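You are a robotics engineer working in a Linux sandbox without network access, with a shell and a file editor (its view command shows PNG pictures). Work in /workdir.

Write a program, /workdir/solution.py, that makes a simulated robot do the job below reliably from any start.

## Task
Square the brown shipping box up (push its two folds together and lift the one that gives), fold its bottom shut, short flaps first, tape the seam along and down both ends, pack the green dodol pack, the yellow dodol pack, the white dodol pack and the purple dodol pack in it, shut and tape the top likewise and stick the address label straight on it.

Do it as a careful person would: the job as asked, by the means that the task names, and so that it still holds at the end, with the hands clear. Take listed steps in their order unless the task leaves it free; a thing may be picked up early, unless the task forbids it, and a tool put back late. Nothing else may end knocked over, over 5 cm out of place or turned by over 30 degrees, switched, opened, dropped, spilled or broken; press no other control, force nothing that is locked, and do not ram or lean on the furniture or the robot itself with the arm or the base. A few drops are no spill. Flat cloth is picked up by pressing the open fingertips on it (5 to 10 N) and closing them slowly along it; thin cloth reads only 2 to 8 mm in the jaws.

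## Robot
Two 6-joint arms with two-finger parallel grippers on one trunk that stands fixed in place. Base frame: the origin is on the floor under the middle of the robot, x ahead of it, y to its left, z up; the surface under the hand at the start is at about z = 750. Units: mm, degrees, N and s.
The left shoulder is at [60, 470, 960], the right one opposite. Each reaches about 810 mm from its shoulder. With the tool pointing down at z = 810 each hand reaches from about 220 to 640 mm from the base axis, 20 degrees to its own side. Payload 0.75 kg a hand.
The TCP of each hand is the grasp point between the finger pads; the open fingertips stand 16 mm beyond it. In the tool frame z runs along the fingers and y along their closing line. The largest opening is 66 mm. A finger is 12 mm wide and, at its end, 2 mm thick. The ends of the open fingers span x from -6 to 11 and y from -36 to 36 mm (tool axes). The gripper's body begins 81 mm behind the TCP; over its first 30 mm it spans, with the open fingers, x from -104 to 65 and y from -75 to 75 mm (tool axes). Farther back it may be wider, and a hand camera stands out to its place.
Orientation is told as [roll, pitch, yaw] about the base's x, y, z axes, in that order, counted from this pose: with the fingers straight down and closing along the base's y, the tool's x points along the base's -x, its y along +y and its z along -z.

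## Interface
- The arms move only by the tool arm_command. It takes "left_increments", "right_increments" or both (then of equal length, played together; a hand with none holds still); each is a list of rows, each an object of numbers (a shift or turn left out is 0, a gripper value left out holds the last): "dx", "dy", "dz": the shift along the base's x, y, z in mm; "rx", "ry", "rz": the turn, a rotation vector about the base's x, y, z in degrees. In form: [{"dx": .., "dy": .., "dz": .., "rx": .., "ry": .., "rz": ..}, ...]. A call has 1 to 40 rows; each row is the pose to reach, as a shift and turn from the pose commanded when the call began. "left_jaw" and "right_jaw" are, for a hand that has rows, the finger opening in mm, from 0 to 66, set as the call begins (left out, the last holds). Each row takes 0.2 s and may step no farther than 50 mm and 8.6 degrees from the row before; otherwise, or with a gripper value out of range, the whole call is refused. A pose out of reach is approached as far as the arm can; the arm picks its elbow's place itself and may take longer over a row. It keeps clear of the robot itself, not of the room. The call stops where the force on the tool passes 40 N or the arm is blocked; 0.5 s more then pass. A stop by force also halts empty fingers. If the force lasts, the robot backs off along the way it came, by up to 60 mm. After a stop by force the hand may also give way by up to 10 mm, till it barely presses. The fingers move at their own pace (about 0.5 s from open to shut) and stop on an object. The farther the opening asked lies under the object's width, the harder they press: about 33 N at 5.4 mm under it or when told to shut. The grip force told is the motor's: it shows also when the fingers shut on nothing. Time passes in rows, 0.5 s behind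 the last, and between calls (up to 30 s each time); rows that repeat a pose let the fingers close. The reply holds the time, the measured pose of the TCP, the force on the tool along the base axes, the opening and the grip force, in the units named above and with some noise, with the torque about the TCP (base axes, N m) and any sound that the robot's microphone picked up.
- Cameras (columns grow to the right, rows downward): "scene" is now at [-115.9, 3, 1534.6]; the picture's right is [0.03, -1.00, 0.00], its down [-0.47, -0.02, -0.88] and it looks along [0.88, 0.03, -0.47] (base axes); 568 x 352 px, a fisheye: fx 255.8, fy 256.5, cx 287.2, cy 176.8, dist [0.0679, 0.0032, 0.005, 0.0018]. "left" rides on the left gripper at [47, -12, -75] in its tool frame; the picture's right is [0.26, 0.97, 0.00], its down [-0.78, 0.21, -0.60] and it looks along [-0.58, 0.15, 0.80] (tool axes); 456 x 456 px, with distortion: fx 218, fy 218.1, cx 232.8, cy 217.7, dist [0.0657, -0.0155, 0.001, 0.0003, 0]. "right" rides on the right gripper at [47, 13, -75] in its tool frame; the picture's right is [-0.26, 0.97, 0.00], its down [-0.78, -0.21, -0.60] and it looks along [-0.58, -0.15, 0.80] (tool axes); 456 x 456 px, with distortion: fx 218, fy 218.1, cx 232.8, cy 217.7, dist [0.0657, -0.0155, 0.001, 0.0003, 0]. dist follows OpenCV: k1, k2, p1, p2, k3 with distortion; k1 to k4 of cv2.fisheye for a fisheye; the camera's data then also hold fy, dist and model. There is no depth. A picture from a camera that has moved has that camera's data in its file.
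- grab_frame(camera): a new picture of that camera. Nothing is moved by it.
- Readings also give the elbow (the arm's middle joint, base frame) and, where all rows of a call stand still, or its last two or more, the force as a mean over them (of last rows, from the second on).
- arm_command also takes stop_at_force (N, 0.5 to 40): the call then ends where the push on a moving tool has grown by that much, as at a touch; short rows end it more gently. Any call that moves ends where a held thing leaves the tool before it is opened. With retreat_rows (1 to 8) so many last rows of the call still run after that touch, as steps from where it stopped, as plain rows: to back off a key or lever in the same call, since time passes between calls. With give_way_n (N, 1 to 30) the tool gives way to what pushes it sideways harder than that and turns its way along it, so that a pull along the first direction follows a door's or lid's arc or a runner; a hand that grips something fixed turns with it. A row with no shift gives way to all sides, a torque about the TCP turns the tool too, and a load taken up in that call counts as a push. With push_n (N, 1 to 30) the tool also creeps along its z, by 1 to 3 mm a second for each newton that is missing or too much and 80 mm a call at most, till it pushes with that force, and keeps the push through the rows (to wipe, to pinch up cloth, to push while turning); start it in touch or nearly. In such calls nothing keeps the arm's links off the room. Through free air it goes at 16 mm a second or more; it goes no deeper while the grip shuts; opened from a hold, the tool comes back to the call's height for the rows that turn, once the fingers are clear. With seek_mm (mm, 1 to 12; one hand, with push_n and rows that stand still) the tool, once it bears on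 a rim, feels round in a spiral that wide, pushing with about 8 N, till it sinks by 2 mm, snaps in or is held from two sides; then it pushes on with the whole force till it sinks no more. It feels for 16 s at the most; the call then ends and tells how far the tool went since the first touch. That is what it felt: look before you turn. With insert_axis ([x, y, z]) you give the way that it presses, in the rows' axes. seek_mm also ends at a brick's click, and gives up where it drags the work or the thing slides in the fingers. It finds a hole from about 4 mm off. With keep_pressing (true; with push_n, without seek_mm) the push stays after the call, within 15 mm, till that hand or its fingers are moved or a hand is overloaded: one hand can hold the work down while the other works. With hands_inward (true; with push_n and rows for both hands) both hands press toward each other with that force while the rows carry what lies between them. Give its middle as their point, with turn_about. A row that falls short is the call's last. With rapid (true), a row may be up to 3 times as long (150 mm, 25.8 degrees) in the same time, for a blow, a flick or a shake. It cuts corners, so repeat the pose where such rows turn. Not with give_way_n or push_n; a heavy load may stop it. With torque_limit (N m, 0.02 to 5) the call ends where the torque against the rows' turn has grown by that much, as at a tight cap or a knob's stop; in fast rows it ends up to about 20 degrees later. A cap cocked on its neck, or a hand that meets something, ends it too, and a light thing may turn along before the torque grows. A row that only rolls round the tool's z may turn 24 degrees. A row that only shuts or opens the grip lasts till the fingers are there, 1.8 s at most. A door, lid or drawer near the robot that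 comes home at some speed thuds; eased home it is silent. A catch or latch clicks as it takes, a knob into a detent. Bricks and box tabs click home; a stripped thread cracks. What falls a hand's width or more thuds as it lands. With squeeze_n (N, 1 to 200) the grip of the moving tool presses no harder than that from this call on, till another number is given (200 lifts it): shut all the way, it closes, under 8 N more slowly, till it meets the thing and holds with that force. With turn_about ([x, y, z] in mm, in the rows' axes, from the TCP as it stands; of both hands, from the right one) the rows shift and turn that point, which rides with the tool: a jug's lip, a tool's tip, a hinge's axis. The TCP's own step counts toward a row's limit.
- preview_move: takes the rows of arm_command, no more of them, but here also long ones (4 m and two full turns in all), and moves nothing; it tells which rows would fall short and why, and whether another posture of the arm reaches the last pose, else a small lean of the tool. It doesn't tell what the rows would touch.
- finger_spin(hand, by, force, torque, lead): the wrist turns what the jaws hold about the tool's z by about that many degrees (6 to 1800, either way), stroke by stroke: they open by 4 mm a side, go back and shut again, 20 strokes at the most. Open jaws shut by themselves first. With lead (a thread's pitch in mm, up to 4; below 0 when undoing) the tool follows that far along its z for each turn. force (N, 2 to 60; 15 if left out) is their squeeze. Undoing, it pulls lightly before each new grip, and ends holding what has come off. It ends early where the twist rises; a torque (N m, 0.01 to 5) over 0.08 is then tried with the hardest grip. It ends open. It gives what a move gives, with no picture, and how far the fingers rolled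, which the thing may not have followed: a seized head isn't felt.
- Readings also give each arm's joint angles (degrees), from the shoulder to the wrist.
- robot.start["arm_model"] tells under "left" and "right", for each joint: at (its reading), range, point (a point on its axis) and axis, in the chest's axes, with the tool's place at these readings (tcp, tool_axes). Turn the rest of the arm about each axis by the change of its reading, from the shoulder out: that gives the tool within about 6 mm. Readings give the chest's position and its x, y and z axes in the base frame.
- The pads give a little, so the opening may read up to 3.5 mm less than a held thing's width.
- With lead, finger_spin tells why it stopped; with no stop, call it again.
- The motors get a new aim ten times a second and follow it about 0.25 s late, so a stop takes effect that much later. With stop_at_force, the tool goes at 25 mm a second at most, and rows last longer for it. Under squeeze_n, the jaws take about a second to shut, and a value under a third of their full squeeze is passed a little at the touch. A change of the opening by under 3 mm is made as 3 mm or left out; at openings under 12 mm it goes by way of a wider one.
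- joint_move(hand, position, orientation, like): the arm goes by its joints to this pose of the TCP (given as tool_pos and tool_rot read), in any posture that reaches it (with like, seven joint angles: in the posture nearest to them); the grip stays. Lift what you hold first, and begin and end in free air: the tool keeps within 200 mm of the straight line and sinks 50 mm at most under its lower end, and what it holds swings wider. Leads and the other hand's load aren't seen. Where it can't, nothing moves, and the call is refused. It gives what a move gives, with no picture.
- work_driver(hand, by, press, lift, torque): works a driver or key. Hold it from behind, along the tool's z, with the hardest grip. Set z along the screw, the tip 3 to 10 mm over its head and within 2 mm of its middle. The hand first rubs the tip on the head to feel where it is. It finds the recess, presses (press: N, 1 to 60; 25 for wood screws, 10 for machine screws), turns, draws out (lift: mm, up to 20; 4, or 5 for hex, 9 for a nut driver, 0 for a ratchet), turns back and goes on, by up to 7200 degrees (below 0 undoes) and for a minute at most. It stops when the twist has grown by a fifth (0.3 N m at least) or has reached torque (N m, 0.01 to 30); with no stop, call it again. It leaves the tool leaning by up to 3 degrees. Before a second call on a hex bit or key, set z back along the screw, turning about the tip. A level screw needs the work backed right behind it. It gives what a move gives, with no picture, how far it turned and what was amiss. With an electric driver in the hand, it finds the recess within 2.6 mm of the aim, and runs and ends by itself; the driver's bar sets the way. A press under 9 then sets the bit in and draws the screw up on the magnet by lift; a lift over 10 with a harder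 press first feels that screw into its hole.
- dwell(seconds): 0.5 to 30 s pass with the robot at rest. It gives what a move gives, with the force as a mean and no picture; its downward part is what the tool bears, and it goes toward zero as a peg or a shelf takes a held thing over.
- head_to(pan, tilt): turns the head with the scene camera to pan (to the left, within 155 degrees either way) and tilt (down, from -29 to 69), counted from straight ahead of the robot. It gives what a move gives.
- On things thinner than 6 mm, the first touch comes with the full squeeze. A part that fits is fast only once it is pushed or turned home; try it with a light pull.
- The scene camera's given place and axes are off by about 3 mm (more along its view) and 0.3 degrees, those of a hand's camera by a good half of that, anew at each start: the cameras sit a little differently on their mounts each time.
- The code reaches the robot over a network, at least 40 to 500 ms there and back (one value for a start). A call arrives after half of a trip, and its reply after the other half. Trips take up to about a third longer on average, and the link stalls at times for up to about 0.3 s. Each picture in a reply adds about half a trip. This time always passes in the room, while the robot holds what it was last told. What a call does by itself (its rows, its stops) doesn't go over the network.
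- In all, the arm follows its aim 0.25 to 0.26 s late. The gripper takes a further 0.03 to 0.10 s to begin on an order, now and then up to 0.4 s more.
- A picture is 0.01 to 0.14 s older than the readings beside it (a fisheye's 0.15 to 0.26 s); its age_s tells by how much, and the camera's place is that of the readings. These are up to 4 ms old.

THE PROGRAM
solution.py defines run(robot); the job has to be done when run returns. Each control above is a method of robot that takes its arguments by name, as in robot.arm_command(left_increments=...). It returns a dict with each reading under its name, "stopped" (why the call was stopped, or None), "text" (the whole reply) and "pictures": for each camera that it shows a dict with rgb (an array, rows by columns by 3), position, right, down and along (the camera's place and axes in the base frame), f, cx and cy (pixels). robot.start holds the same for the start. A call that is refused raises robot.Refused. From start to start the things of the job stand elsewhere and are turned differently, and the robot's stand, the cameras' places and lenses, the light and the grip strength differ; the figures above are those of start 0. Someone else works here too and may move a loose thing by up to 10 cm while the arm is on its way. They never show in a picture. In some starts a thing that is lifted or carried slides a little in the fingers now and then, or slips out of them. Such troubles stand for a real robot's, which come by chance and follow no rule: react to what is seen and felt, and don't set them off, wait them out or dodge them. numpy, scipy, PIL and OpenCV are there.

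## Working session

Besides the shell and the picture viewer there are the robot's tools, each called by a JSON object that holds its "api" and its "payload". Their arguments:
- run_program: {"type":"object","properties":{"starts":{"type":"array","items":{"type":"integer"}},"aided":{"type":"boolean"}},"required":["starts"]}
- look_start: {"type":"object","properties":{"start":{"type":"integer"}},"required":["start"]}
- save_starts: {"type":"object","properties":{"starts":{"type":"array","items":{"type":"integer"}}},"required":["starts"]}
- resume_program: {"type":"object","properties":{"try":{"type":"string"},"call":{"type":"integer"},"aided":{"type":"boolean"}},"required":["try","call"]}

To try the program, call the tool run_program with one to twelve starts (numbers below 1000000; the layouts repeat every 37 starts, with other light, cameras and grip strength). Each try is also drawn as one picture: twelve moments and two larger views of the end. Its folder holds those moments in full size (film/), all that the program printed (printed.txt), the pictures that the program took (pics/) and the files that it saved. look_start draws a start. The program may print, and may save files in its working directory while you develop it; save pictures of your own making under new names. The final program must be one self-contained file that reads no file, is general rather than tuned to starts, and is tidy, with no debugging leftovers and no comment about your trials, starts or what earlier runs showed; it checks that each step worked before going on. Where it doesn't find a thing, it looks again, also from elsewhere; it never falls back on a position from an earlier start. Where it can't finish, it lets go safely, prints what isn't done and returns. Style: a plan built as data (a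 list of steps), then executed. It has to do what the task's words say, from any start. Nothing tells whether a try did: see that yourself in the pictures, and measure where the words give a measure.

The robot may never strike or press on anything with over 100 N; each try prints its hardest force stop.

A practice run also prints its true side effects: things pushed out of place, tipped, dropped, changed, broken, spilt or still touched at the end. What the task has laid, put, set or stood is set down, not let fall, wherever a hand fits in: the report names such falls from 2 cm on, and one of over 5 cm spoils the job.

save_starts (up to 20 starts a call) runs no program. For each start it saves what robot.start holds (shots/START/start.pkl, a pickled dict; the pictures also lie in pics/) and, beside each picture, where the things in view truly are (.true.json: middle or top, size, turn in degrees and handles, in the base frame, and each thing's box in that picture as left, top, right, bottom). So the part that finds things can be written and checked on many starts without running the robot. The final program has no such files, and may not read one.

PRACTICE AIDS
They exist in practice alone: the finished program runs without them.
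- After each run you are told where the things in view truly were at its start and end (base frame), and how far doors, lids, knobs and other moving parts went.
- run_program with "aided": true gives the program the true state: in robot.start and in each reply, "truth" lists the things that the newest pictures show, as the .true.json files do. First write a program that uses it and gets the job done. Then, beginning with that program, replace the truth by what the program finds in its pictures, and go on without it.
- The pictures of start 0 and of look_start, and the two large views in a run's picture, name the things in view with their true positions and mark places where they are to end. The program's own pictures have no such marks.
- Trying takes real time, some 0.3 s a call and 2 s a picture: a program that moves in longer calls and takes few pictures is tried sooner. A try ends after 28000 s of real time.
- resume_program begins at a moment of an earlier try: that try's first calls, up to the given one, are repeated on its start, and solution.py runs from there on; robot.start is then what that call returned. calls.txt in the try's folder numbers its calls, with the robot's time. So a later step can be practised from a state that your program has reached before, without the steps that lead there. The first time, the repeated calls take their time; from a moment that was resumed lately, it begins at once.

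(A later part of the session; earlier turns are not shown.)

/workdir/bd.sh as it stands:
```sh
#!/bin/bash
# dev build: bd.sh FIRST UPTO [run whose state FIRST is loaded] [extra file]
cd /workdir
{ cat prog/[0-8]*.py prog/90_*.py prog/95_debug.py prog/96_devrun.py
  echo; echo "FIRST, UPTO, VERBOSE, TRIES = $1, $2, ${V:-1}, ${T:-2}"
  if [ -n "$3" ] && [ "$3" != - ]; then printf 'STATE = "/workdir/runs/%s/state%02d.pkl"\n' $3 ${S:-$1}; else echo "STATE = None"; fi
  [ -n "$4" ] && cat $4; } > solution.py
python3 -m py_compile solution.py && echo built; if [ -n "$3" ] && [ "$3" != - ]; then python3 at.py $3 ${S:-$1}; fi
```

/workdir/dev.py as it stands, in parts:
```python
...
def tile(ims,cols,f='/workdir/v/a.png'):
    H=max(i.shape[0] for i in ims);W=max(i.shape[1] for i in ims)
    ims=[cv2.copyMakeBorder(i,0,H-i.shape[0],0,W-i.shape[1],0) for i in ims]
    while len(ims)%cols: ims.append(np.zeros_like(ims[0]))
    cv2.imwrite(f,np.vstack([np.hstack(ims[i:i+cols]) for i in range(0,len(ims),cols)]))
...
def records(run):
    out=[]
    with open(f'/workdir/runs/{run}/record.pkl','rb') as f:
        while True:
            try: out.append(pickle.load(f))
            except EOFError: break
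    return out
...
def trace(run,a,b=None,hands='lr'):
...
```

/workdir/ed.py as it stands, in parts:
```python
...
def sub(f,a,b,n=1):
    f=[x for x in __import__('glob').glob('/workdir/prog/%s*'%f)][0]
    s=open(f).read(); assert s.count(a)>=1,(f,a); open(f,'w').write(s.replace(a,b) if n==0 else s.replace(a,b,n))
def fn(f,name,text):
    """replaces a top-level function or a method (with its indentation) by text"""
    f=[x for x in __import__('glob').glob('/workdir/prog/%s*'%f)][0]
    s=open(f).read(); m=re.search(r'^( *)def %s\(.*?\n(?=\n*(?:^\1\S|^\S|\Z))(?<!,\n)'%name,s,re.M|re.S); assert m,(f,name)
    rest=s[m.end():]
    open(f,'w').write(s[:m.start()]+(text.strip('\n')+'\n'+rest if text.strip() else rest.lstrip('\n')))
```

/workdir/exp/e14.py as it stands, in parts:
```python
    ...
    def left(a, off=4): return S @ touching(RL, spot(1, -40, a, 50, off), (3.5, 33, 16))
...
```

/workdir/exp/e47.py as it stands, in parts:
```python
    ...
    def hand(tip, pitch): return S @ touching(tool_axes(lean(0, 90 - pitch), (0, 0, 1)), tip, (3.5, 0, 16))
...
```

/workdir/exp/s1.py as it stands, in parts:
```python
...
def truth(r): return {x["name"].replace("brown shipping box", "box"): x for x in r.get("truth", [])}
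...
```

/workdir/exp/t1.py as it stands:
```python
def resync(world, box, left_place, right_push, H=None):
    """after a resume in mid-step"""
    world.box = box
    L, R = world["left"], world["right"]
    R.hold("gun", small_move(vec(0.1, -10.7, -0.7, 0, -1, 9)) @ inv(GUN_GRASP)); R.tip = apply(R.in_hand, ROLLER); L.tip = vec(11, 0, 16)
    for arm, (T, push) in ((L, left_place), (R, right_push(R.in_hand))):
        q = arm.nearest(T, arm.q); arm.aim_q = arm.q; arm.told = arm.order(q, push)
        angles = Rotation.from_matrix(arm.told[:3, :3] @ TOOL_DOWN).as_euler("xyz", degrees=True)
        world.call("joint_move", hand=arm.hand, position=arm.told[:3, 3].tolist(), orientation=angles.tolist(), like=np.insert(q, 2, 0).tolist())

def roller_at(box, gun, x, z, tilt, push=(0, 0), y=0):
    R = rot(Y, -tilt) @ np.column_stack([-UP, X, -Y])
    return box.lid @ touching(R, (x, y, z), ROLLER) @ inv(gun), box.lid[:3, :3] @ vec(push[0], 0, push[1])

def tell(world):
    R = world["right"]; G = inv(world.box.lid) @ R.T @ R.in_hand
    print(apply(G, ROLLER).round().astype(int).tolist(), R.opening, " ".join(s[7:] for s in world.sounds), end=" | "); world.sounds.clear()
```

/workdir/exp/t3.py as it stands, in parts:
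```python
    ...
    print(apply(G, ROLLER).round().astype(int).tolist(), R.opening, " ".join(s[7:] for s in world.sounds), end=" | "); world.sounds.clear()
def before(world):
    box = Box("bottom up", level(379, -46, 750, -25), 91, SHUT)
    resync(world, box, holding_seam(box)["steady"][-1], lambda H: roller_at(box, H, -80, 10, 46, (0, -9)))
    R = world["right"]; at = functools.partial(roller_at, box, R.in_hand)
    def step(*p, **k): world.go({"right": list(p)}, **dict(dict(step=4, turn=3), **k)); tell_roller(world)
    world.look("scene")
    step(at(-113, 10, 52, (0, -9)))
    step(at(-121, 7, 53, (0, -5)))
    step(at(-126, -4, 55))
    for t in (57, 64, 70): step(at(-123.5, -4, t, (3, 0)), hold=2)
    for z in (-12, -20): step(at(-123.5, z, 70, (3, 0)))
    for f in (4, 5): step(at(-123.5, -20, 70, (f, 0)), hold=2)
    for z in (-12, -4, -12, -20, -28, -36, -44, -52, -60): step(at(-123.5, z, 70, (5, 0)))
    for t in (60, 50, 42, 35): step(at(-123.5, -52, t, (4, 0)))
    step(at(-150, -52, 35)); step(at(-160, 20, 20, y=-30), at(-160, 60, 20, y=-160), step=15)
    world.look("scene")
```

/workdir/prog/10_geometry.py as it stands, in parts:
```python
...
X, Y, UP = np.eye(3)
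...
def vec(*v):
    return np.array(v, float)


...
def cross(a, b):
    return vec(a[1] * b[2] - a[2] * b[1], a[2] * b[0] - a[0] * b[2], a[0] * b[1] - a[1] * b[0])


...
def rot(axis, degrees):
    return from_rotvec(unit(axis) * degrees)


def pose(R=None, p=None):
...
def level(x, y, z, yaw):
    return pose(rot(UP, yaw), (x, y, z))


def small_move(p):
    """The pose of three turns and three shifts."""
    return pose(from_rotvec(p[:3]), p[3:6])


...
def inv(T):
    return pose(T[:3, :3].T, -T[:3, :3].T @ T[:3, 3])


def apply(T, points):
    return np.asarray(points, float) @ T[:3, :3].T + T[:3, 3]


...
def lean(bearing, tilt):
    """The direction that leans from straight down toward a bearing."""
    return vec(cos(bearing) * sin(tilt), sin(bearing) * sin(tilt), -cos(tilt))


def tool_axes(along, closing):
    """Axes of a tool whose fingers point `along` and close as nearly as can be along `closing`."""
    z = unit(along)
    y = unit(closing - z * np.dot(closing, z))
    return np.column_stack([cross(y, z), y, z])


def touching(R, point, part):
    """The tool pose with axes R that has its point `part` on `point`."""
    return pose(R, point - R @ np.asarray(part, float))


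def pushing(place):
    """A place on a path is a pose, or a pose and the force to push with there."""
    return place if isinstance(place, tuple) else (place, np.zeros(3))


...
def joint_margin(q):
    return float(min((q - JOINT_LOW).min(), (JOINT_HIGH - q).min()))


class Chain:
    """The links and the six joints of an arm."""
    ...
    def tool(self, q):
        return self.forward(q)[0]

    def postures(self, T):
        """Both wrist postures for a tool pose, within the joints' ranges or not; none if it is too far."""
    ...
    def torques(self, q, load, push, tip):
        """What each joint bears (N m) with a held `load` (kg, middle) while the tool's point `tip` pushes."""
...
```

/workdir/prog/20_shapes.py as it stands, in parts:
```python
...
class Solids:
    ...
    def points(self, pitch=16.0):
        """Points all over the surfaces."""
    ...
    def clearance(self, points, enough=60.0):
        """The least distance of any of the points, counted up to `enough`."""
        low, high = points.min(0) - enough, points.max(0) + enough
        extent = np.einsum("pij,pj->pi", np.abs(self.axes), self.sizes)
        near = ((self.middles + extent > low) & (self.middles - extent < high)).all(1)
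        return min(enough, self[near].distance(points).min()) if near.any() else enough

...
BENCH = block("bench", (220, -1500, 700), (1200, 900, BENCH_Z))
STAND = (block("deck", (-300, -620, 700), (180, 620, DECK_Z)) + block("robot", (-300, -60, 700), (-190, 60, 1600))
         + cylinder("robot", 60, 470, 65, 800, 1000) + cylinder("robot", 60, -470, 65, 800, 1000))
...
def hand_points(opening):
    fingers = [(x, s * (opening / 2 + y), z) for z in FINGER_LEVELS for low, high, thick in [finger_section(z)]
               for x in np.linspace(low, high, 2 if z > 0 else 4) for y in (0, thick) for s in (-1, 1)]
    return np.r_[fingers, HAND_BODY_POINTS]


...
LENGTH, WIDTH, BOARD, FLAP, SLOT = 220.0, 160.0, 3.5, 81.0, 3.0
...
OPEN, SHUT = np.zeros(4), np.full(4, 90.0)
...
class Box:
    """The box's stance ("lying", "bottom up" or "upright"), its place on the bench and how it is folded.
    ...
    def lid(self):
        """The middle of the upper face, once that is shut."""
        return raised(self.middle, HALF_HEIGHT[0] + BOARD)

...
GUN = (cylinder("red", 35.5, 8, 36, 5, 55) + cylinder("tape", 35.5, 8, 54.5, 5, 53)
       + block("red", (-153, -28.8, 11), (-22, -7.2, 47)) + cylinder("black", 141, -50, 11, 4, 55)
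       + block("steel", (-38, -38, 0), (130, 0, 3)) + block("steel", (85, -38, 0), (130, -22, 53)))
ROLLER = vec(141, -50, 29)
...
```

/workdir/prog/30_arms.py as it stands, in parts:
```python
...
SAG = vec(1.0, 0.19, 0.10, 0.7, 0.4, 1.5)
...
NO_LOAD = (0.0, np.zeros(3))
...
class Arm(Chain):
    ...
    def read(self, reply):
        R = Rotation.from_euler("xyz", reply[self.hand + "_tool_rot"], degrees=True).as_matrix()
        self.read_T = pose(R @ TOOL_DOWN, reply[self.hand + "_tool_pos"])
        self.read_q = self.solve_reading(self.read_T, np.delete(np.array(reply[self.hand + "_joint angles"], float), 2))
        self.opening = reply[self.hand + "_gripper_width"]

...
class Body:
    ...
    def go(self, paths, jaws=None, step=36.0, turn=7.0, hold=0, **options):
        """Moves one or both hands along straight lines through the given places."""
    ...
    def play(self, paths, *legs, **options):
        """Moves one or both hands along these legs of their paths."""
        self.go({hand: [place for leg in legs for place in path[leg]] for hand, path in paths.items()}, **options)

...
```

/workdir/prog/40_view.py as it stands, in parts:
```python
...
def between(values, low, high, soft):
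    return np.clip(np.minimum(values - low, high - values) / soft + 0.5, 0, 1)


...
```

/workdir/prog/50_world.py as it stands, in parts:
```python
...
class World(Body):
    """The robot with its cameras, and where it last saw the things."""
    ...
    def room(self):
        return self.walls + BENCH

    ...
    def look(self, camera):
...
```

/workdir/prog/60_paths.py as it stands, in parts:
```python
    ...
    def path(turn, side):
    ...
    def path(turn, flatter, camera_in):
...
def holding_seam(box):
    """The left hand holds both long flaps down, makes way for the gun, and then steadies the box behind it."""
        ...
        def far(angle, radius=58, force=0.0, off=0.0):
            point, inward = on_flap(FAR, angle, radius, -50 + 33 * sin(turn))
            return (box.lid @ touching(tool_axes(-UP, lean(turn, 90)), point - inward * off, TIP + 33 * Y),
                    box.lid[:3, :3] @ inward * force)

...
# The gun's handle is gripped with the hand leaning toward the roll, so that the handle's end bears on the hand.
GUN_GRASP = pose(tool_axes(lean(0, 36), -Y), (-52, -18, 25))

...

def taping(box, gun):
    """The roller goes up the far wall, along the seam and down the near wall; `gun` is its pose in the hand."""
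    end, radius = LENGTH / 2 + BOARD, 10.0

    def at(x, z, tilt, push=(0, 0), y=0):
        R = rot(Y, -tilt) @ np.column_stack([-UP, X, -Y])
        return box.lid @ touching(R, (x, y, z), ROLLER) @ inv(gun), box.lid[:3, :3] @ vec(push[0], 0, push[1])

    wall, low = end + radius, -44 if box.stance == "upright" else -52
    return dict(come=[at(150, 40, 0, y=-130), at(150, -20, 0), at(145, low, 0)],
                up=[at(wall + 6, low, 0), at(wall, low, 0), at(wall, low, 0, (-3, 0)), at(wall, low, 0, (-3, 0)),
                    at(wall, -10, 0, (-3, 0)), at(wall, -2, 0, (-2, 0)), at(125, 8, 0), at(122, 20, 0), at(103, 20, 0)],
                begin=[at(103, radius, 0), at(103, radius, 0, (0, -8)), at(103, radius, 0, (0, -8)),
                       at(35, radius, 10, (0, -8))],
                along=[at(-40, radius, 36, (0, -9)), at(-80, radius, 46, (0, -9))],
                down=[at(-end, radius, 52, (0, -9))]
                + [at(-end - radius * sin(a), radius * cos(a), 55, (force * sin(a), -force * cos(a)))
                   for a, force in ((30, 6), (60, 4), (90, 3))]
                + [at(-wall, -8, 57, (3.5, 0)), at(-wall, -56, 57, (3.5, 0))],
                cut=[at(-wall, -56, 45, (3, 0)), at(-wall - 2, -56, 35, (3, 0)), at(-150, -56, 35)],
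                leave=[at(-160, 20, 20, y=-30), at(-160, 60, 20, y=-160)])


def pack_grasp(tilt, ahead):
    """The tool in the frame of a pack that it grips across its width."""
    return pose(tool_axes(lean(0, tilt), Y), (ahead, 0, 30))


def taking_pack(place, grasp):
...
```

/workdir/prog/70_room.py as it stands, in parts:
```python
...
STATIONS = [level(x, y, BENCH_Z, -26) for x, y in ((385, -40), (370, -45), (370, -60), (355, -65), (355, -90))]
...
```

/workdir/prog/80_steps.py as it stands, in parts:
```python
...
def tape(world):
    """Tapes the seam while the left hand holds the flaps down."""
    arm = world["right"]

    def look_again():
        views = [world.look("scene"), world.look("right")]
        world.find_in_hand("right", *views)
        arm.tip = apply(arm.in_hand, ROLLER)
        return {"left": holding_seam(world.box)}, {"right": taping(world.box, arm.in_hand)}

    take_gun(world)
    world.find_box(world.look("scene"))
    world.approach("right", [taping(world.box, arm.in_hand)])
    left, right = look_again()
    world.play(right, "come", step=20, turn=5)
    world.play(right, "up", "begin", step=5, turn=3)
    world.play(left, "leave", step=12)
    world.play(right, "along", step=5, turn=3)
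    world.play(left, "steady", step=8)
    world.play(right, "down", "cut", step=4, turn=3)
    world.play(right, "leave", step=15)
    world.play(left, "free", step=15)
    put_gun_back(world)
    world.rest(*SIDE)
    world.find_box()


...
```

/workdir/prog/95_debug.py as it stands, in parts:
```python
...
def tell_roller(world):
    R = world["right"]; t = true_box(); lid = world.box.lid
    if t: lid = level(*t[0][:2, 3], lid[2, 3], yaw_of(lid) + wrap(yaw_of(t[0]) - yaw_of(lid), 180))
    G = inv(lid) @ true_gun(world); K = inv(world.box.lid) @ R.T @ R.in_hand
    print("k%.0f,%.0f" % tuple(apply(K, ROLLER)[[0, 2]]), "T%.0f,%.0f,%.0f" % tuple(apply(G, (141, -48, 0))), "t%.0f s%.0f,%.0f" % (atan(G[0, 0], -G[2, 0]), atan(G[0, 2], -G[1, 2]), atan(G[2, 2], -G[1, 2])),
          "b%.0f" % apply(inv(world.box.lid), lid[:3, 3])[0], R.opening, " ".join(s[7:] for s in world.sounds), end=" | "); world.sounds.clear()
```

{"api": "resume_program", "payload": {"try": "072_start20", "call": 212, "aided": true}}

```text
start 20: the program ran to its end; ended at 756 s after 29 calls; force stops 0; side effects: order back bottom is still touched; order gun is still touched; order soursop is still touched; order ginger is still touched; order coconut is still touched; order yam is still touched; picture: runs/076_start20/film.png
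truly, at the start (base frame, mm): brown shipping box middle [432.0, -9.0, 752.0], turned -85.0 degrees; green dodol pack middle [311.0, 299.0, 768.0], turned 112.0 degrees; brown shipping box inside top [390.0, -13.0, 833.0], turned -85.0 degrees; yellow dodol pack middle [347.0, 173.0, 768.0], turned 86.0 degrees; white dodol pack middle [416.0, 288.0, 768.0], turned -13.0 degrees; purple dodol pack middle [472.0, 182.0, 768.0], turned -49.0 degrees; address label middle [576.0, 194.0, 825.0], turned -87.0 degrees; brown shipping box left bottom flap middle [344.0, 14.0, 758.0], turned to 0.0 degrees (shut 90.0, open 0.0); brown shipping box front bottom flap middle [343.0, -16.0, 752.0], turned to 0.0 degrees (shut 90.0, open 0.0); brown shipping box left wall middle [429.0, 21.0, 758.0], turned to 2.0 degrees (shut 90.0, open 0.0); brown shipping box back bottom flap middle [356.0, -176.0, 761.0], turned to 0.0 degrees (shut 90.0, open 0.0); brown shipping box back wall middle [444.0, -169.0, 761.0], turned to 178.0 degrees (shut 90.0, open 0.0); brown shipping box left top flap middle [514.0, 27.0, 758.0], turned to 0.0 degrees (shut 90.0, open 0.0); brown shipping box front top flap middle [520.0, -2.0, 752.0], turned to 0.0 degrees (shut 90.0, open 0.0); brown shipping box back top flap middle [533.0, -162.0, 761.0], turned to 0.0 degrees (shut 90.0, open 0.0); label feeder middle [614.0, 195.0, 787.0], turned -87.0 degrees
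truly, at the end (base frame, mm): brown shipping box middle [354.0, -131.0, 879.0], turned -22.0 degrees; green dodol pack middle [59.0, 78.0, 851.0], turned 90.0 degrees; brown shipping box inside top [384.0, -55.0, 921.0], turned -22.0 degrees; yellow dodol pack middle [-41.0, 78.0, 851.0], turned 90.0 degrees; white dodol pack middle [57.0, 208.0, 851.0], turned -90.0 degrees; purple dodol pack middle [-40.0, 208.0, 851.0], turned -90.0 degrees; address label middle [576.0, 194.0, 825.0], turned -87.0 degrees; brown shipping box back bottom flap middle [403.0, -18.0, 927.0], turned to 90.3 degrees (shut 90.0, open 0.0); brown shipping box front bottom flap middle [369.0, -93.0, 927.0], turned to 90.2 degrees (shut 90.0, open 0.0); red tape gun middle [158.0, -131.0, 1135.0], turned -10.0 degrees; brown shipping box back wall middle [418.0, 20.0, 879.0], turned to 91.6 degrees (shut 90.0, open 0.0); brown shipping box right wall middle [490.0, -97.0, 879.0], turned to 88.4 degrees (shut 90.0, open 0.0); brown shipping box left bottom flap middle [319.0, -30.0, 923.0], turned to 90.0 degrees (shut 90.0, open 0.0); brown shipping box left wall middle [282.0, -14.0, 879.0], turned to 88.4 degrees (shut 90.0, open 0.0); brown shipping box back top flap middle [418.0, 19.0, 790.0], turned to 0.8 degrees (shut 90.0, open 0.0); brown shipping box front top flap middle [354.0, -130.0, 790.0], turned to 1.3 degrees (shut 90.0, open 0.0)
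truly, parts that move: brown shipping box left bottom flap turns from 90 (shut) to 0 (open) degrees: 0 at the start, 0 to 90 on the way, 90 at the end; brown shipping box front bottom flap turns from 90 (shut) to 0 (open) degrees: 0 at the start, 0 to 90.3 on the way, 90.2 at the end; brown shipping box left wall turns from 90 (shut) to 0 (open) degrees: 2 at the start, 2 to 88.4 on the way, 88.4 at the end; brown shipping box back bottom flap turns from 90 (shut) to 0 (open) degrees: 0 at the start, 0 to 90.3 on the way, 90.3 at the end; brown shipping box back wall turns from 90 (shut) to 0 (open) degrees: 178 at the start, 91.6 to 178 on the way, 91.6 at the end; brown shipping box left top flap turns from 90 (shut) to 0 (open) degrees: 0 at the start, 0 to 0 on the way, 0 at the end; brown shipping box front top flap turns from 90 (shut) to 0 (open) degrees: 0 at the start, 0 to 2.2 on the way, 1.3 at the end; brown shipping box back top flap turns from 90 (shut) to 0 (open) degrees: 0 at the start, 0 to 0.8 on the way, 0.8 at the end
k-113,8 T-111,-6,12 t53 s4,-2 b2 22.1 rip | k-126,-3 T-130,-6,-5 t51 s3,-3 b2 21.6  | k-129,-4 T-134,-2,-7 t53 s4,-3 b2 21.6  | k-118,-5 T-127,-4,-11 t54 s3,-3 b3 21.9  | k-116,-5 T-126,-2,-16 t59 s2,-3 b3 22.1  | k-116,-6 T-125,-1,-18 t65 s1,-3 b4 22.3  | k-116,-12 T-125,-0,-23 t66 s1,-3 b4 22.3  | k-116,-22 T-127,-1,-35 t65 s1,-3 b4 22.3  | k-114,-23 T-126,2,-35 t65 s0,-3 b6 22.3  | k-110,-23 T-125,7,-36 t65 s-3,-3 b9 22.3 rip | k-109,-19 T-126,10,-33 t65 s-1,-2 b9 22.3  | k-109,-6 T-124,9,-19 t65 s-2,-2 b9 22.3  | k-109,-11 T-124,10,-24 t65 s-2,-3 b9 22.3  | k-108,-21 T-125,9,-35 t65 s-2,-2 b10 22.3  | k-108,-29 T-125,12,-42 t65 s-1,-2 b10 22.3  | k-108,-37 T-125,13,-50 t65 s-1,-2 b10 22.3  | k-108,-44 T-124,11,-57 t65 s-2,-2 b10 22.3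  | k-108,-52 T-125,11,-66 t65 s-2,-2 b10 22.3  | k-108,-60 T-125,11,-74 t65 s-2,-2 b10 22.3  | k-106,-53 T-124,10,-64 t56 s-2,-2 b10 22.3  | k-103,-52 T-125,12,-62 t46 s-2,-3 b10 22.3  | k-104,-52 T-127,12,-61 t38 s-3,-3 b10 22.3  | k-108,-51 T-131,10,-58 t31 s-3,-3 b10 22.3  | k-153,-54 T-176,12,-60 t30 s-2,-3 b10 22.3  | k-160,58 T-191,-143,56 t16 s-2,-4 b10 22.3 snap |
```

```bash
cd /workdir; python3 - <<'E'
from dev import *
ims=[]
for run in ('076_start20',):
    log=records(run); idx=[i for i,(n,a,r) in enumerate(log) if n=='grab_frame']
    im=cv2.imdecode(log[idx[-1]][2]['pictures']['scene']['rgb'],1)[:,:,::-1][130:250,180:320]
    ims.append(cv2.resize(np.ascontiguousarray(im),None,fx=3,fy=3,interpolation=cv2.INTER_CUBIC))
for r in ('035','055'):
    f=sorted(glob.glob(f'runs/{r}_start26/pics/*scene.png'))[-1]; print(f)
    im=cv2.imread(f)[130:250,200:340]; ims.append(cv2.resize(im,None,fx=3,fy=3,interpolation=cv2.INTER_CUBIC))
tile(ims,3)
trace('076_start20',3,30,'r')
E
```

```text
runs/035_start26/pics/274_scene.png
runs/055_start26/pics/510_scene.png
3 pic scene
4 arm_c t717 r [ 147   54 1088] F[  3 -12  -3] j22.1 heard: rip
5 arm_c t718 r [ 135   58 1078] F[  4 -14  -6] j21.6
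6 arm_c t720 r [ 128   64 1070] F[2 0 0] j21.6
7 arm_c t721 r [ 133   63 1064] F[-1  2  0] j21.9
8 arm_c t724 r [ 121   70 1045] F[-1 -4 -2] j22.1
9 arm_c t726 r [ 111   74 1026] F[  2 -13  -5] j22.3
10 arm_c t727 r [ 110   75 1019] F[-3  3  1] j22.3
11 arm_c t728 r [ 110   73 1010] F[-3  3  0] j22.3
12 arm_c t729 r [ 111   73 1008] F[-4  2  0] j22.3
13 arm_c t731 r [ 115   73 1007] F[-1 -9 -2] j22.3 heard: rip
14 arm_c t732 r [ 116   74 1010] F[ -3   3 -12] j22.3
15 arm_c t733 r [ 117   73 1025] F[ -3   4 -12] j22.3
16 arm_c t734 r [ 117   72 1021] F[-6  5 -1] j22.3
17 arm_c t735 r [ 118   72 1010] F[-3  3  0] j22.3
18 arm_c t736 r [ 117   73 1001] F[-3 -2 -1] j22.3
19 arm_c t737 r [118  74 993] F[-4  1  0] j22.3
20 arm_c t738 r [118  74 986] F[-4  1  0] j22.3
21 arm_c t740 r [118  74 979] F[-5  3  0] j22.3
22 arm_c t740 r [118  74 970] F[-4  3  0] j22.3
23 arm_c t743 r [ 136   63 1005] F[-5 15 -8] j22.3
24 arm_c t746 r [ 160   53 1031] F[-3 16 -6] j22.3
25 arm_c t748 r [ 179   42 1048] F[-4 14 -5] j22.3
26 arm_c t750 r [ 196   34 1062] F[-4 16 -2] j22.3
27 arm_c t752 r [ 156   50 1060] F[ 1 -9 -4] j22.3
28 arm_c t756 r [ 128 -113 1189] F[0 9 2] j22.3 heard: snap
29 pic scene
```

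View /workdir/v/a.png

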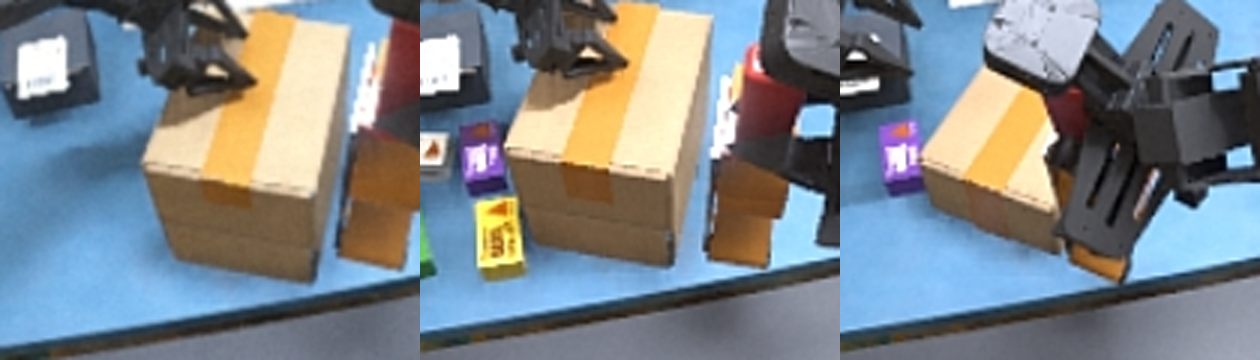

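```bash
cd /workdir; python3 - <<'E'
from dev import *
def waist(r,h='right'):
    p=np.array(r[h+'_tool_pos'])-Chain(h).shoulder
    return cross(p/1000,np.array(r[h+'_wrist_force']))[2]+r[h+'_torque'][2]
for run,a,b in (('072_start20',37,48),('074_start20',3,13),('075_start20',3,16),('076_start20',4,23)):
    log=records(run); print(run,[(i,round(waist(r),2),r['text'].count('rip')-r['text'].count('grip')) for i,(n,g,r) in list(enumerate(log))[a:b] if n=='arm_command'])
exec(open('exp/t1.py').read())
box = Box("bottom up", level(379, -46, 750, -25), 91, SHUT); H=small_move(vec(0.1, -10.7, -0.7, 0, -1, 9)) @ inv(GUN_GRASP)
c=Chain('right'); tip=apply(H,ROLLER)
for x,z,t,f in ((123.5,-44,0,-1),(-123.5,-30,57,1),(-123.5,-30,70,1)):
    T,F=roller_at(box,H,x,z,t,(f,0)); q=c.postures(T)[0]
    tau=c.torques(q,NO_LOAD,F,tip)-c.torques(q,NO_LOAD,0*F,tip)
    print(x,t,'tau',tau.round(2).tolist(),'give',apply(inv(box.lid),apply(c.tool(q-SAG*tau),tip))-apply(inv(box.lid),apply(T,tip)))
E
```

```text
072_start20 [(38, np.float64(-1.42), 0), (39, np.float64(-2.03), 3), (40, np.float64(-0.86), 3), (41, np.float64(-0.88), 0), (42, np.float64(-1.88), 5), (43, np.float64(-2.35), 1), (44, np.float64(-1.61), 0), (45, np.float64(4.5), 1), (46, np.float64(-1.92), 0), (47, np.float64(0.83), 0)]
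074_start20 [(3, np.float64(-2.28), 1), (4, np.float64(-2.84), 0), (5, np.float64(-3.01), 0), (6, np.float64(-0.4), 0), (7, np.float64(4.56), 0), (8, np.float64(1.38), 0), (9, np.float64(1.12), 0), (10, np.float64(1.16), 0), (11, np.float64(1.48), 0), (12, np.float64(1.73), 0)]
075_start20 [(3, np.float64(-2.28), 1), (4, np.float64(-2.85), 0), (5, np.float64(-2.82), 0), (6, np.float64(0.14), 0), (7, np.float64(1.09), 0), (8, np.float64(1.67), 1), (9, np.float64(0.3), 0), (11, np.float64(1.74), 1), (12, np.float64(2.51), 0), (13, np.float64(1.87), 0), (14, np.float64(1.69), 0), (15, np.float64(2.2), 0)]
076_start20 [(4, np.float64(-2.34), 1), (5, np.float64(-2.85), 0), (6, np.float64(-0.59), 0), (7, np.float64(0.86), 0), (8, np.float64(0.24), 0), (9, np.float64(-1.46), 0), (10, np.float64(1.61), 0), (11, np.float64(1.41), 0), (12, np.float64(2.04), 0), (13, np.float64(0.29), 1), (14, np.float64(2.05), 0), (15, np.float64(2.28), 0), (16, np.float64(2.94), 0), (17, np.float64(1.55), 0), (18, np.float64(1.19), 0), (19, np.float64(2.14), 0), (20, np.float64(1.73), 0), (21, np.float64(2.51), 0), (22, np.float64(1.93), 0)]
123.5 0 tau [-0.52, -0.04, -0.19, -0.29, -0.23, -0.14] give [-6.7  2.3  0.1]
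-123.5 57 tau [0.52, -0.04, -0.18, 0.12, -0.22, 0.09] give [ 5.5 -0.1  0.7]
-123.5 70 tau [0.52, -0.04, -0.17, 0.05, -0.19, 0.07] give [ 5.1 -0.2  0.5]
```

```bash
cd /workdir
cat ed.py; python3 - <<'E'
from ed import *
fn('60','taping','''def taping(box, gun):
    """The roller goes up the far wall, along the seam and down the near wall; `gun` is its pose in the hand.

    It rounds each edge without pushing, or the soft arm would hook it there.
    """
    def at(x, z, tilt, push=(0, 0), y=0):
        R = rot(Y, -tilt) @ np.column_stack([-UP, X, -Y])
        return box.lid @ touching(R, (x, y, z), ROLLER) @ inv(gun), box.lid[:3, :3] @ vec(push[0], 0, push[1])

    radius, low = 10.0, -44 if box.stance == "upright" else -50
    wall = LENGTH / 2 + BOARD + radius
    return dict(come=[at(150, 40, 0, y=-130), at(150, -20, 0), at(145, low, 0)],
                start=[at(wall + 6, low, 0), at(wall, low, 0)] + [at(wall, low, 0, (-5.5, 0))] * 2,
                up=[at(wall, -14, 0, (-5.5, 0)), at(wall, -10, 0, (-2, 0)), at(wall + 2, -6, 0), at(wall + 2, 8, 0),
                    at(wall - 2, 20, 0), at(103, 20, 0)],
                begin=[at(103, radius, 0)] + [at(103, radius, 0, (0, -8))] * 2 + [at(35, radius, 10, (0, -8))],
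                along=[at(-40, radius, 36, (0, -9)), at(-80, radius, 46, (0, -9))],
                down=[at(-113, radius, 52, (0, -9)), at(-121, 7, 54, (0, -5)), at(-wall - 3, -4, 58), at(-wall, -5, 62),
                      at(-wall, -5, 62, (7, 0)), at(-wall, -48, 62, (7, 0)), at(-wall, -48, 62, (7, 0))],
                cut=[at(-wall, -48, 50, (4, 0)), at(-wall - 2, -48, 36, (3, 0)), at(-wall - 4, -48, 36), at(-150, -48, 36)],
                leave=[at(-160, 20, 20, y=-30), at(-160, 60, 20, y=-160)])


def bracing(hold, path):
    """A hand that presses on the box leans against the sideways pushes of another hand's path."""
    T, push = hold
    return {leg: [(T, push - 0.7 * pushing(place)[1] * (1, 1, 0)) for place in places] for leg, places in path.items()}
''')
sub('80','''    world.play(right, "up", "begin", step=5, turn=3)
''','''    world.play(dict(right, left=bracing(left["left"]["hold"][-1], right["right"])), "start", "up", "begin", step=5, turn=3)
''')
sub('80','''    world.play(right, "down", "cut", step=4, turn=3)
''','''    world.play(dict(right, left=bracing(left["left"]["steady"][-1], right["right"])), "down", "cut", step=4, turn=3)
''')
s=open('exp/t2.py').read()
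head=s[:s.index("    R = world[\"right\"]; at = ")]
open('exp/t3.py','w').write(head+'''    world.look("scene")
    right = taping(box, world["right"].in_hand); left = bracing(holding_seam(box)["steady"][-1], right)
    for leg in ("down", "cut"):
        for a, b in zip(right[leg], left[leg]):
            world.go({"right": [a], "left": [b]}, step=4, turn=3); tell_roller(world)
    world.play({"right": right}, "leave", step=15); tell_roller(world)
    world.look("scene")
''')
E
./bd.sh 7 7 072_start20 exp/t3.py
```

```text
import re
def sub(f,a,b,n=1):
    f=[x for x in __import__('glob').glob('/workdir/prog/%s*'%f)][0]
    s=open(f).read(); assert s.count(a)>=1,(f,a); open(f,'w').write(s.replace(a,b) if n==0 else s.replace(a,b,n))
def fn(f,name,text):
    """replaces a top-level function or a method (with its indentation) by text"""
    f=[x for x in __import__('glob').glob('/workdir/prog/%s*'%f)][0]
    s=open(f).read(); m=re.search(r'^( *)def %s\(.*?\n(?=\n*(?:^\1\S|^\S|\Z))(?<!,\n)'%name,s,re.M|re.S); assert m,(f,name)
    rest=s[m.end():]
    open(f,'w').write(s[:m.start()]+(text.strip('\n')+'\n'+rest if text.strip() else rest.lstrip('\n')))
built
resume 072_start20 call 226 ['226', '772.9', 's', 'grab_frame'] grab_frame
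```

{"api": "resume_program", "payload": {"try": "072_start20", "call": 212, "aided": true}}

```text
start 20: the program ran to its end; ended at 740 s after 16 calls; force stops 0; side effects: order back bottom is still touched; order front bottom is still touched; order gun is still touched; order soursop is still touched; order ginger is still touched; order coconut is still touched; picture: runs/077_start20/film.png
truly, at the start (base frame, mm): brown shipping box middle [432.0, -9.0, 752.0], turned -85.0 degrees; green dodol pack middle [311.0, 299.0, 768.0], turned 112.0 degrees; brown shipping box inside top [390.0, -13.0, 833.0], turned -85.0 degrees; yellow dodol pack middle [347.0, 173.0, 768.0], turned 86.0 degrees; white dodol pack middle [416.0, 288.0, 768.0], turned -13.0 degrees; purple dodol pack middle [472.0, 182.0, 768.0], turned -49.0 degrees; address label middle [576.0, 194.0, 825.0], turned -87.0 degrees; brown shipping box left bottom flap middle [344.0, 14.0, 758.0], turned to 0.0 degrees (shut 90.0, open 0.0); brown shipping box front bottom flap middle [343.0, -16.0, 752.0], turned to 0.0 degrees (shut 90.0, open 0.0); brown shipping box left wall middle [429.0, 21.0, 758.0], turned to 2.0 degrees (shut 90.0, open 0.0); brown shipping box back bottom flap middle [356.0, -176.0, 761.0], turned to 0.0 degrees (shut 90.0, open 0.0); brown shipping box back wall middle [444.0, -169.0, 761.0], turned to 178.0 degrees (shut 90.0, open 0.0); brown shipping box left top flap middle [514.0, 27.0, 758.0], turned to 0.0 degrees (shut 90.0, open 0.0); brown shipping box front top flap middle [520.0, -2.0, 752.0], turned to 0.0 degrees (shut 90.0, open 0.0); brown shipping box back top flap middle [533.0, -162.0, 761.0], turned to 0.0 degrees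 (shut 90.0, open 0.0); label feeder middle [614.0, 195.0, 787.0], turned -87.0 degrees
truly, at the end (base frame, mm): brown shipping box middle [352.0, -126.0, 879.0], turned -24.0 degrees; green dodol pack middle [59.0, 78.0, 851.0], turned 90.0 degrees; brown shipping box inside top [385.0, -52.0, 921.0], turned -24.0 degrees; yellow dodol pack middle [-41.0, 78.0, 851.0], turned 90.0 degrees; white dodol pack middle [57.0, 208.0, 851.0], turned -90.0 degrees; purple dodol pack middle [-40.0, 208.0, 851.0], turned -90.0 degrees; address label middle [576.0, 194.0, 825.0], turned -87.0 degrees; brown shipping box back bottom flap middle [406.0, -16.0, 927.0], turned to 90.3 degrees (shut 90.0, open 0.0); brown shipping box front bottom flap middle [368.0, -89.0, 927.0], turned to 90.3 degrees (shut 90.0, open 0.0); red tape gun middle [158.0, -131.0, 1134.0], turned -10.0 degrees; brown shipping box back wall middle [422.0, 21.0, 879.0], turned to 91.6 degrees (shut 90.0, open 0.0); brown shipping box left bottom flap middle [322.0, -24.0, 923.0], turned to 90.0 degrees (shut 90.0, open 0.0); brown shipping box right wall middle [489.0, -98.0, 879.0], turned to 88.4 degrees (shut 90.0, open 0.0); brown shipping box left wall middle [285.0, -7.0, 879.0], turned to 88.4 degrees (shut 90.0, open 0.0); brown shipping box back top flap middle [422.0, 21.0, 790.0], turned to 0.5 degrees (shut 90.0, open 0.0); brown shipping box front top flap middle [352.0, -125.0, 790.0], turned to 2.0 degrees (shut 90.0, open 0.0)
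truly, parts that move: brown shipping box left bottom flap turns from 90 (shut) to 0 (open) degrees: 0 at the start, 0 to 90 on the way, 90 at the end; brown shipping box front bottom flap turns from 90 (shut) to 0 (open) degrees: 0 at the start, 0 to 90.3 on the way, 90.3 at the end; brown shipping box left wall turns from 90 (shut) to 0 (open) degrees: 2 at the start, 2 to 88.4 on the way, 88.4 at the end; brown shipping box back bottom flap turns from 90 (shut) to 0 (open) degrees: 0 at the start, 0 to 90.3 on the way, 90.3 at the end; brown shipping box back wall turns from 90 (shut) to 0 (open) degrees: 178 at the start, 91.6 to 178 on the way, 91.6 at the end; brown shipping box left top flap turns from 90 (shut) to 0 (open) degrees: 0 at the start, 0 to 0 on the way, 0 at the end; brown shipping box front top flap turns from 90 (shut) to 0 (open) degrees: 0 at the start, 0 to 2.2 on the way, 2 at the end; brown shipping box back top flap turns from 90 (shut) to 0 (open) degrees: 0 at the start, 0 to 0.5 on the way, 0.5 at the end
k-111,8 T-111,-5,12 t53 s4,-2 b2 22.1 rip | k-127,-3 T-131,-6,-5 t51 s3,-3 b3 21.6  | k-128,-4 T-132,-2,-6 t57 s4,-3 b3 21.6  | k-126,-6 T-130,-4,-9 t60 s4,-3 b3 21.6  | k-101,-5 T-124,2,-23 t55 s-3,-4 b9 23.5 rip | k-100,-47 T-124,4,-66 t55 s-2,-4 b10 23.2 rip | k-100,-48 T-123,2,-66 t55 s-2,-4 b10 23.2  | k-101,-47 T-128,2,-62 t44 s-1,-3 b10 23.2  | k-108,-48 T-136,2,-58 t31 s0,-3 b10 23.0  | k-126,-51 T-156,3,-61 t29 s1,-4 b10 23.0  | k-152,-49 T-181,5,-59 t29 s1,-4 b10 23.0  | k-160,59 T-185,-154,55 t16 s1,-4 b10 22.3 snap |
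```

```bash
cd /workdir; python3 - <<'E'
from dev import *
exec(open('exp/t1.py').read())
c=Chain('right'); room=STAND+BENCH
for st in (STATIONS[0],STATIONS[2],STATIONS[4],level(400,-50,750,-20)):
  for piv in (-11,0):
    H=small_move(vec(0.1, piv, 0, 0, 0, -piv*0.8)) @ inv(GUN_GRASP)
    for stance in ('upright',):
        box=Box(stance,st,90,SHUT); out=[]
        for t in (62,68,74,80,86):
            T=roller_at(box,H,-112,-40,t)[0]; q=c.postures(T)
            if not q: out.append(None); continue
            q=q[0]; P=apply(T,hand_points(22)); 
            out.append((t,round(room.clearance(P)),round(room.clearance(apply(T@H,GUN.points()))),round(c.clearance([q],hand_points(22)[:1],room)),round(joint_margin(q))))
        print(st[:2,3],piv,out)
E
```

```text
[385. -40.] -11 [(62, 54, 32, 58, 31), (68, 29, 23, 58, 26), (74, 4, 13, 58, 21), (80, -22, 1, 37, 15), (86, -48, -7, 2, 9)]
[385. -40.] 0 [(62, 45, 32, 58, 35), (68, 22, 23, 58, 30), (74, -2, 13, 58, 25), (80, -26, 1, 31, 20), (86, -50, -7, -1, 15)]
[370. -60.] -11 [(62, 54, 27, 58, 34), (68, 29, 18, 58, 29), (74, 4, 8, 58, 23), (80, -22, -2, 37, 18), (86, -48, -11, 2, 12)]
[370. -60.] 0 [(62, 45, 27, 58, 37), (68, 22, 18, 58, 32), (74, -2, 8, 58, 27), (80, -26, -2, 31, 22), (86, -50, -11, -1, 17)]
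[355. -90.] -11 [(62, 54, 24, 58, 38), (68, 29, 16, 58, 32), (74, 4, 8, 58, 27), (80, -22, -2, 37, 21), (86, -48, -12, 2, 15)]
[355. -90.] 0 [(62, 45, 24, 58, 41), (68, 22, 16, 58, 36), (74, -2, 8, 58, 30), (80, -26, -2, 31, 25), (86, -50, -12, -1, 20)]
[400. -50.] -11 [(62, 54, 37, 58, 40), (68, 29, 25, 58, 35), (74, 4, 14, 58, 29), (80, -22, 3, 37, 24), (86, -48, -6, 2, 18)]
[400. -50.] 0 [(62, 45, 37, 58, 42), (68, 22, 25, 58, 38), (74, -2, 14, 58, 32), (80, -26, 3, 31, 27), (86, -50, -6, -1, 22)]
```

```bash
cd /workdir
python3 - <<'E'
from ed import *
sub('60','pose(tool_axes(lean(0, 36), -Y), (-52, -18, 25))','pose(tool_axes(lean(0, 40), -Y), (-45, -18, 25))')
sub('60','''                down=[at(-113, radius, 52, (0, -9)), at(-121, 7, 54, (0, -5)), at(-wall - 3, -4, 58), at(-wall, -5, 62),
                      at(-wall, -5, 62, (7, 0)), at(-wall, -48, 62, (7, 0)), at(-wall, -48, 62, (7, 0))],
                cut=[at(-wall, -48, 50, (4, 0)), at(-wall - 2, -48, 36, (3, 0)), at(-wall - 4, -48, 36), at(-150, -48, 36)],
''','''                over=[at(-113, radius, 54, (0, -9)), at(-121, 7, 56, (0, -5)), at(-wall - 3, -3, 62), at(-wall, -4, 70)],
                down=[at(-wall, z, 70, (force, 0)) for z, force in ((-4, 7), (-42, 7), (-42, 1), (-42, 7), (-42, 7))],
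                cut=[at(-wall, -42, 55, (4, 0)), at(-wall - 2, -42, 40, (5, 0)), at(-wall - 2, -42, 40, (5, 0)),
                     at(-wall - 4, -42, 40), at(-150, -42, 40)],
''')
sub('80','"down", "cut", step=4','"over", "down", "cut", step=4')
open('exp/spy.py','w').write('''
def before(world):
    play = World.play
    def spy(self, paths, *legs, **k):
        if self["right"].holds != "gun" or "right" not in paths or "up" not in paths["right"]: return play(self, paths, *legs, **k)
        for leg in legs:
            if leg in ("down", "cut"):
                for i in range(len(paths["right"][leg])):
                    self.go({h: [p[leg][i]] for h, p in paths.items()}, **k); tell_roller(self)
            else: play(self, paths, leg, **k); print(leg, end=" "); tell_roller(self)
    World.play = spy
''')
E
./bd.sh 6 7 071_start20 exp/spy.py; python3 dry.py -7 20 | tail -3
python3 - <<'E'
from dev import *
for run in sorted(glob.glob('runs/0[56]*/record.pkl')):
    run=run.split('/')[1]; log=records(run)
    f=[max(r.get('left_finger_force',0),r.get('right_finger_force',0)) for n,a,r in log]
    if max(f)>20: print(run,max(r.get('left_finger_force',0) for n,a,r in log),max(r.get('right_finger_force',0) for n,a,r in log))
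E
```

```text
built
resume 071_start20 call 168 ['168', '572.4', 's', 'grab_frame'] grab_frame
20 st 385,-40 l:g l:y l:w l:p R 438,-89,-85>420,-40,-85 sq 420,-40,-85 t562 cpu5
062_start19 26.5 0.2
063_start19 26.8 33.3
063_start20 22.3 0.3
065_start20 17.4 20.9
067_start20 16.7 27.1
068_start19 26.6 33.4
069_start20 16.3 27.3
```

{"api": "resume_program", "payload": {"try": "071_start20", "call": 168, "aided": true}}

```text
start 20: the program ran to its end; ended at 786 s after 68 calls; force stops 0; side effects: order soursop is still touched; order ginger is still touched; order coconut is still touched; order yam is still touched; picture: runs/078_start20/film.png
truly, at the start (base frame, mm): brown shipping box middle [432.0, -9.0, 752.0], turned -85.0 degrees; green dodol pack middle [311.0, 299.0, 768.0], turned 112.0 degrees; brown shipping box inside top [390.0, -13.0, 833.0], turned -85.0 degrees; yellow dodol pack middle [347.0, 173.0, 768.0], turned 86.0 degrees; white dodol pack middle [416.0, 288.0, 768.0], turned -13.0 degrees; purple dodol pack middle [472.0, 182.0, 768.0], turned -49.0 degrees; address label middle [576.0, 194.0, 825.0], turned -87.0 degrees; brown shipping box left bottom flap middle [344.0, 14.0, 758.0], turned to 0.0 degrees (shut 90.0, open 0.0); brown shipping box front bottom flap middle [343.0, -16.0, 752.0], turned to 0.0 degrees (shut 90.0, open 0.0); brown shipping box left wall middle [429.0, 21.0, 758.0], turned to 2.0 degrees (shut 90.0, open 0.0); brown shipping box back bottom flap middle [356.0, -176.0, 761.0], turned to 0.0 degrees (shut 90.0, open 0.0); brown shipping box back wall middle [444.0, -169.0, 761.0], turned to 178.0 degrees (shut 90.0, open 0.0); brown shipping box left top flap middle [514.0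, 27.0, 758.0], turned to 0.0 degrees (shut 90.0, open 0.0); brown shipping box front top flap middle [520.0, -2.0, 752.0], turned to 0.0 degrees (shut 90.0, open 0.0); brown shipping box back top flap middle [533.0, -162.0, 761.0], turned to 0.0 degrees (shut 90.0, open 0.0); label feeder middle [614.0, 195.0, 787.0], turned -87.0 degrees
truly, at the end (base frame, mm): brown shipping box middle [353.0, -124.0, 879.0], turned -25.0 degrees; green dodol pack middle [59.0, 78.0, 851.0], turned 90.0 degrees; brown shipping box inside top [388.0, -50.0, 921.0], turned -25.0 degrees; yellow dodol pack middle [-41.0, 78.0, 851.0], turned 90.0 degrees; white dodol pack middle [57.0, 208.0, 851.0], turned -90.0 degrees; purple dodol pack middle [-40.0, 208.0, 851.0], turned -90.0 degrees; address label middle [576.0, 194.0, 825.0], turned -87.0 degrees; dodol bar middle [388.0, -672.0, 769.0], turned -87.0 degrees; dodol bar middle [322.0, -672.0, 769.0], turned -90.0 degrees; small plastic board middle [355.0, -672.0, 754.0], turned -90.0 degrees
truly, parts that move: brown shipping box left bottom flap turns from 90 (shut) to 0 (open) degrees: 0 at the start, 0 to 90 on the way, 90 at the end; brown shipping box front bottom flap turns from 90 (shut) to 0 (open) degrees: 0 at the start, -2.4 to 90.3 on the way, 90.3 at the end; brown shipping box left wall turns from 90 (shut) to 0 (open) degrees: 2 at the start, 2 to 89.5 on the way, 88.5 at the end; brown shipping box back bottom flap turns from 90 (shut) to 0 (open) degrees: 0 at the start, 0 to 90.3 on the way, 90.3 at the end; brown shipping box back wall turns from 90 (shut) to 0 (open) degrees: 178 at the start, 90.5 to 178 on the way, 91.5 at the end; brown shipping box left top flap turns from 90 (shut) to 0 (open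) degrees: 0 at the start, 0 to 0 on the way, 0 at the end; brown shipping box front top flap turns from 90 (shut) to 0 (open) degrees: 0 at the start, -0.1 to 5.5 on the way, 1.8 at the end; brown shipping box back top flap turns from 90 (shut) to 0 (open) degrees: 0 at the start, -2.4 to 1 on the way, -2.4 at the end
    5 box b 373 -70 -90 sq 91 [ 0 92  1 92] TRUE sq 90 [ 0 88  0 90] err -3.2 -0.3 0.0 yaw -0.3 tilt 0
    13 box b 381 -41 -25 sq 91 [ 0 92  1 92] TRUE sq 89 [ 0 88  0 90] err -2.4 3.1 0.0 yaw -0.3 tilt 0
    20 box b 382 -40 -25 sq 91 [-1 92  2 92] TRUE sq 89 [ 0 88  0 90] err -0.9 4.1 0.0 yaw -0.3 tilt 0
    34 box b 379 -45 -25 sq 91 [90 90 90 90] TRUE sq 89 [90 90 90 90] err -2.3 3.6 -0.0 yaw -0.2 tilt 0 low [ 4  0 -2  0]
    37 in hand gun [ 0.8 -8.   0.7] [-0.5 -1.8  5.4]
come k145,-52 T143,5,-50 t-0 s-0,-4 b2 21.9  | start k112,-51 T127,13,-52 t6 s1,-4 b2 23.0 rip | up k102,19 T101,8,18 t-0 s-1,-4 b2 21.9 rip | begin k37,12 T35,5,12 t10 s1,-3 b3 21.9 rip, rip, rip, rip, rip | along k-80,9 T-78,-5,11 t47 s3,-0 b2 22.1 rip, rip, rip, rip rip, rip | over k-126,-6 T-129,-4,-9 t68 s2,-0 b3 21.9 rip | k-106,-6 T-125,-6,-20 t64 s-1,-1 b12 22.8 rip | k-103,-44 T-125,-7,-62 t63 s-1,-1 b12 23.0 rip | k-119,-45 T-141,-9,-64 t63 s1,-0 b12 23.0  | k-102,-45 T-125,-7,-64 t63 s-2,-1 b12 23.0  | k-102,-46 T-124,-7,-63 t64 s-2,-1 b12 23.0  | k-102,-39 T-129,-8,-55 t49 s-1,-0 b12 23.0  | k-99,-41 T-128,-4,-51 t35 s0,-1 b12 23.0  | k-99,-41 T-127,-5,-51 t35 s-0,-1 b12 23.0  | k-124,-42 T-151,-2,-51 t35 s5,-1 b12 22.8  | k-151,-41 T-178,1,-51 t34 s4,-2 b12 22.8  | leave k-160,58 T-186,-159,55 t15 s2,-3 b12 22.3 snap |     68 box b 389 -48 -25 sq 91 [90 90 90 90]
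6 shut and tape the bottom call 68 t 786
```

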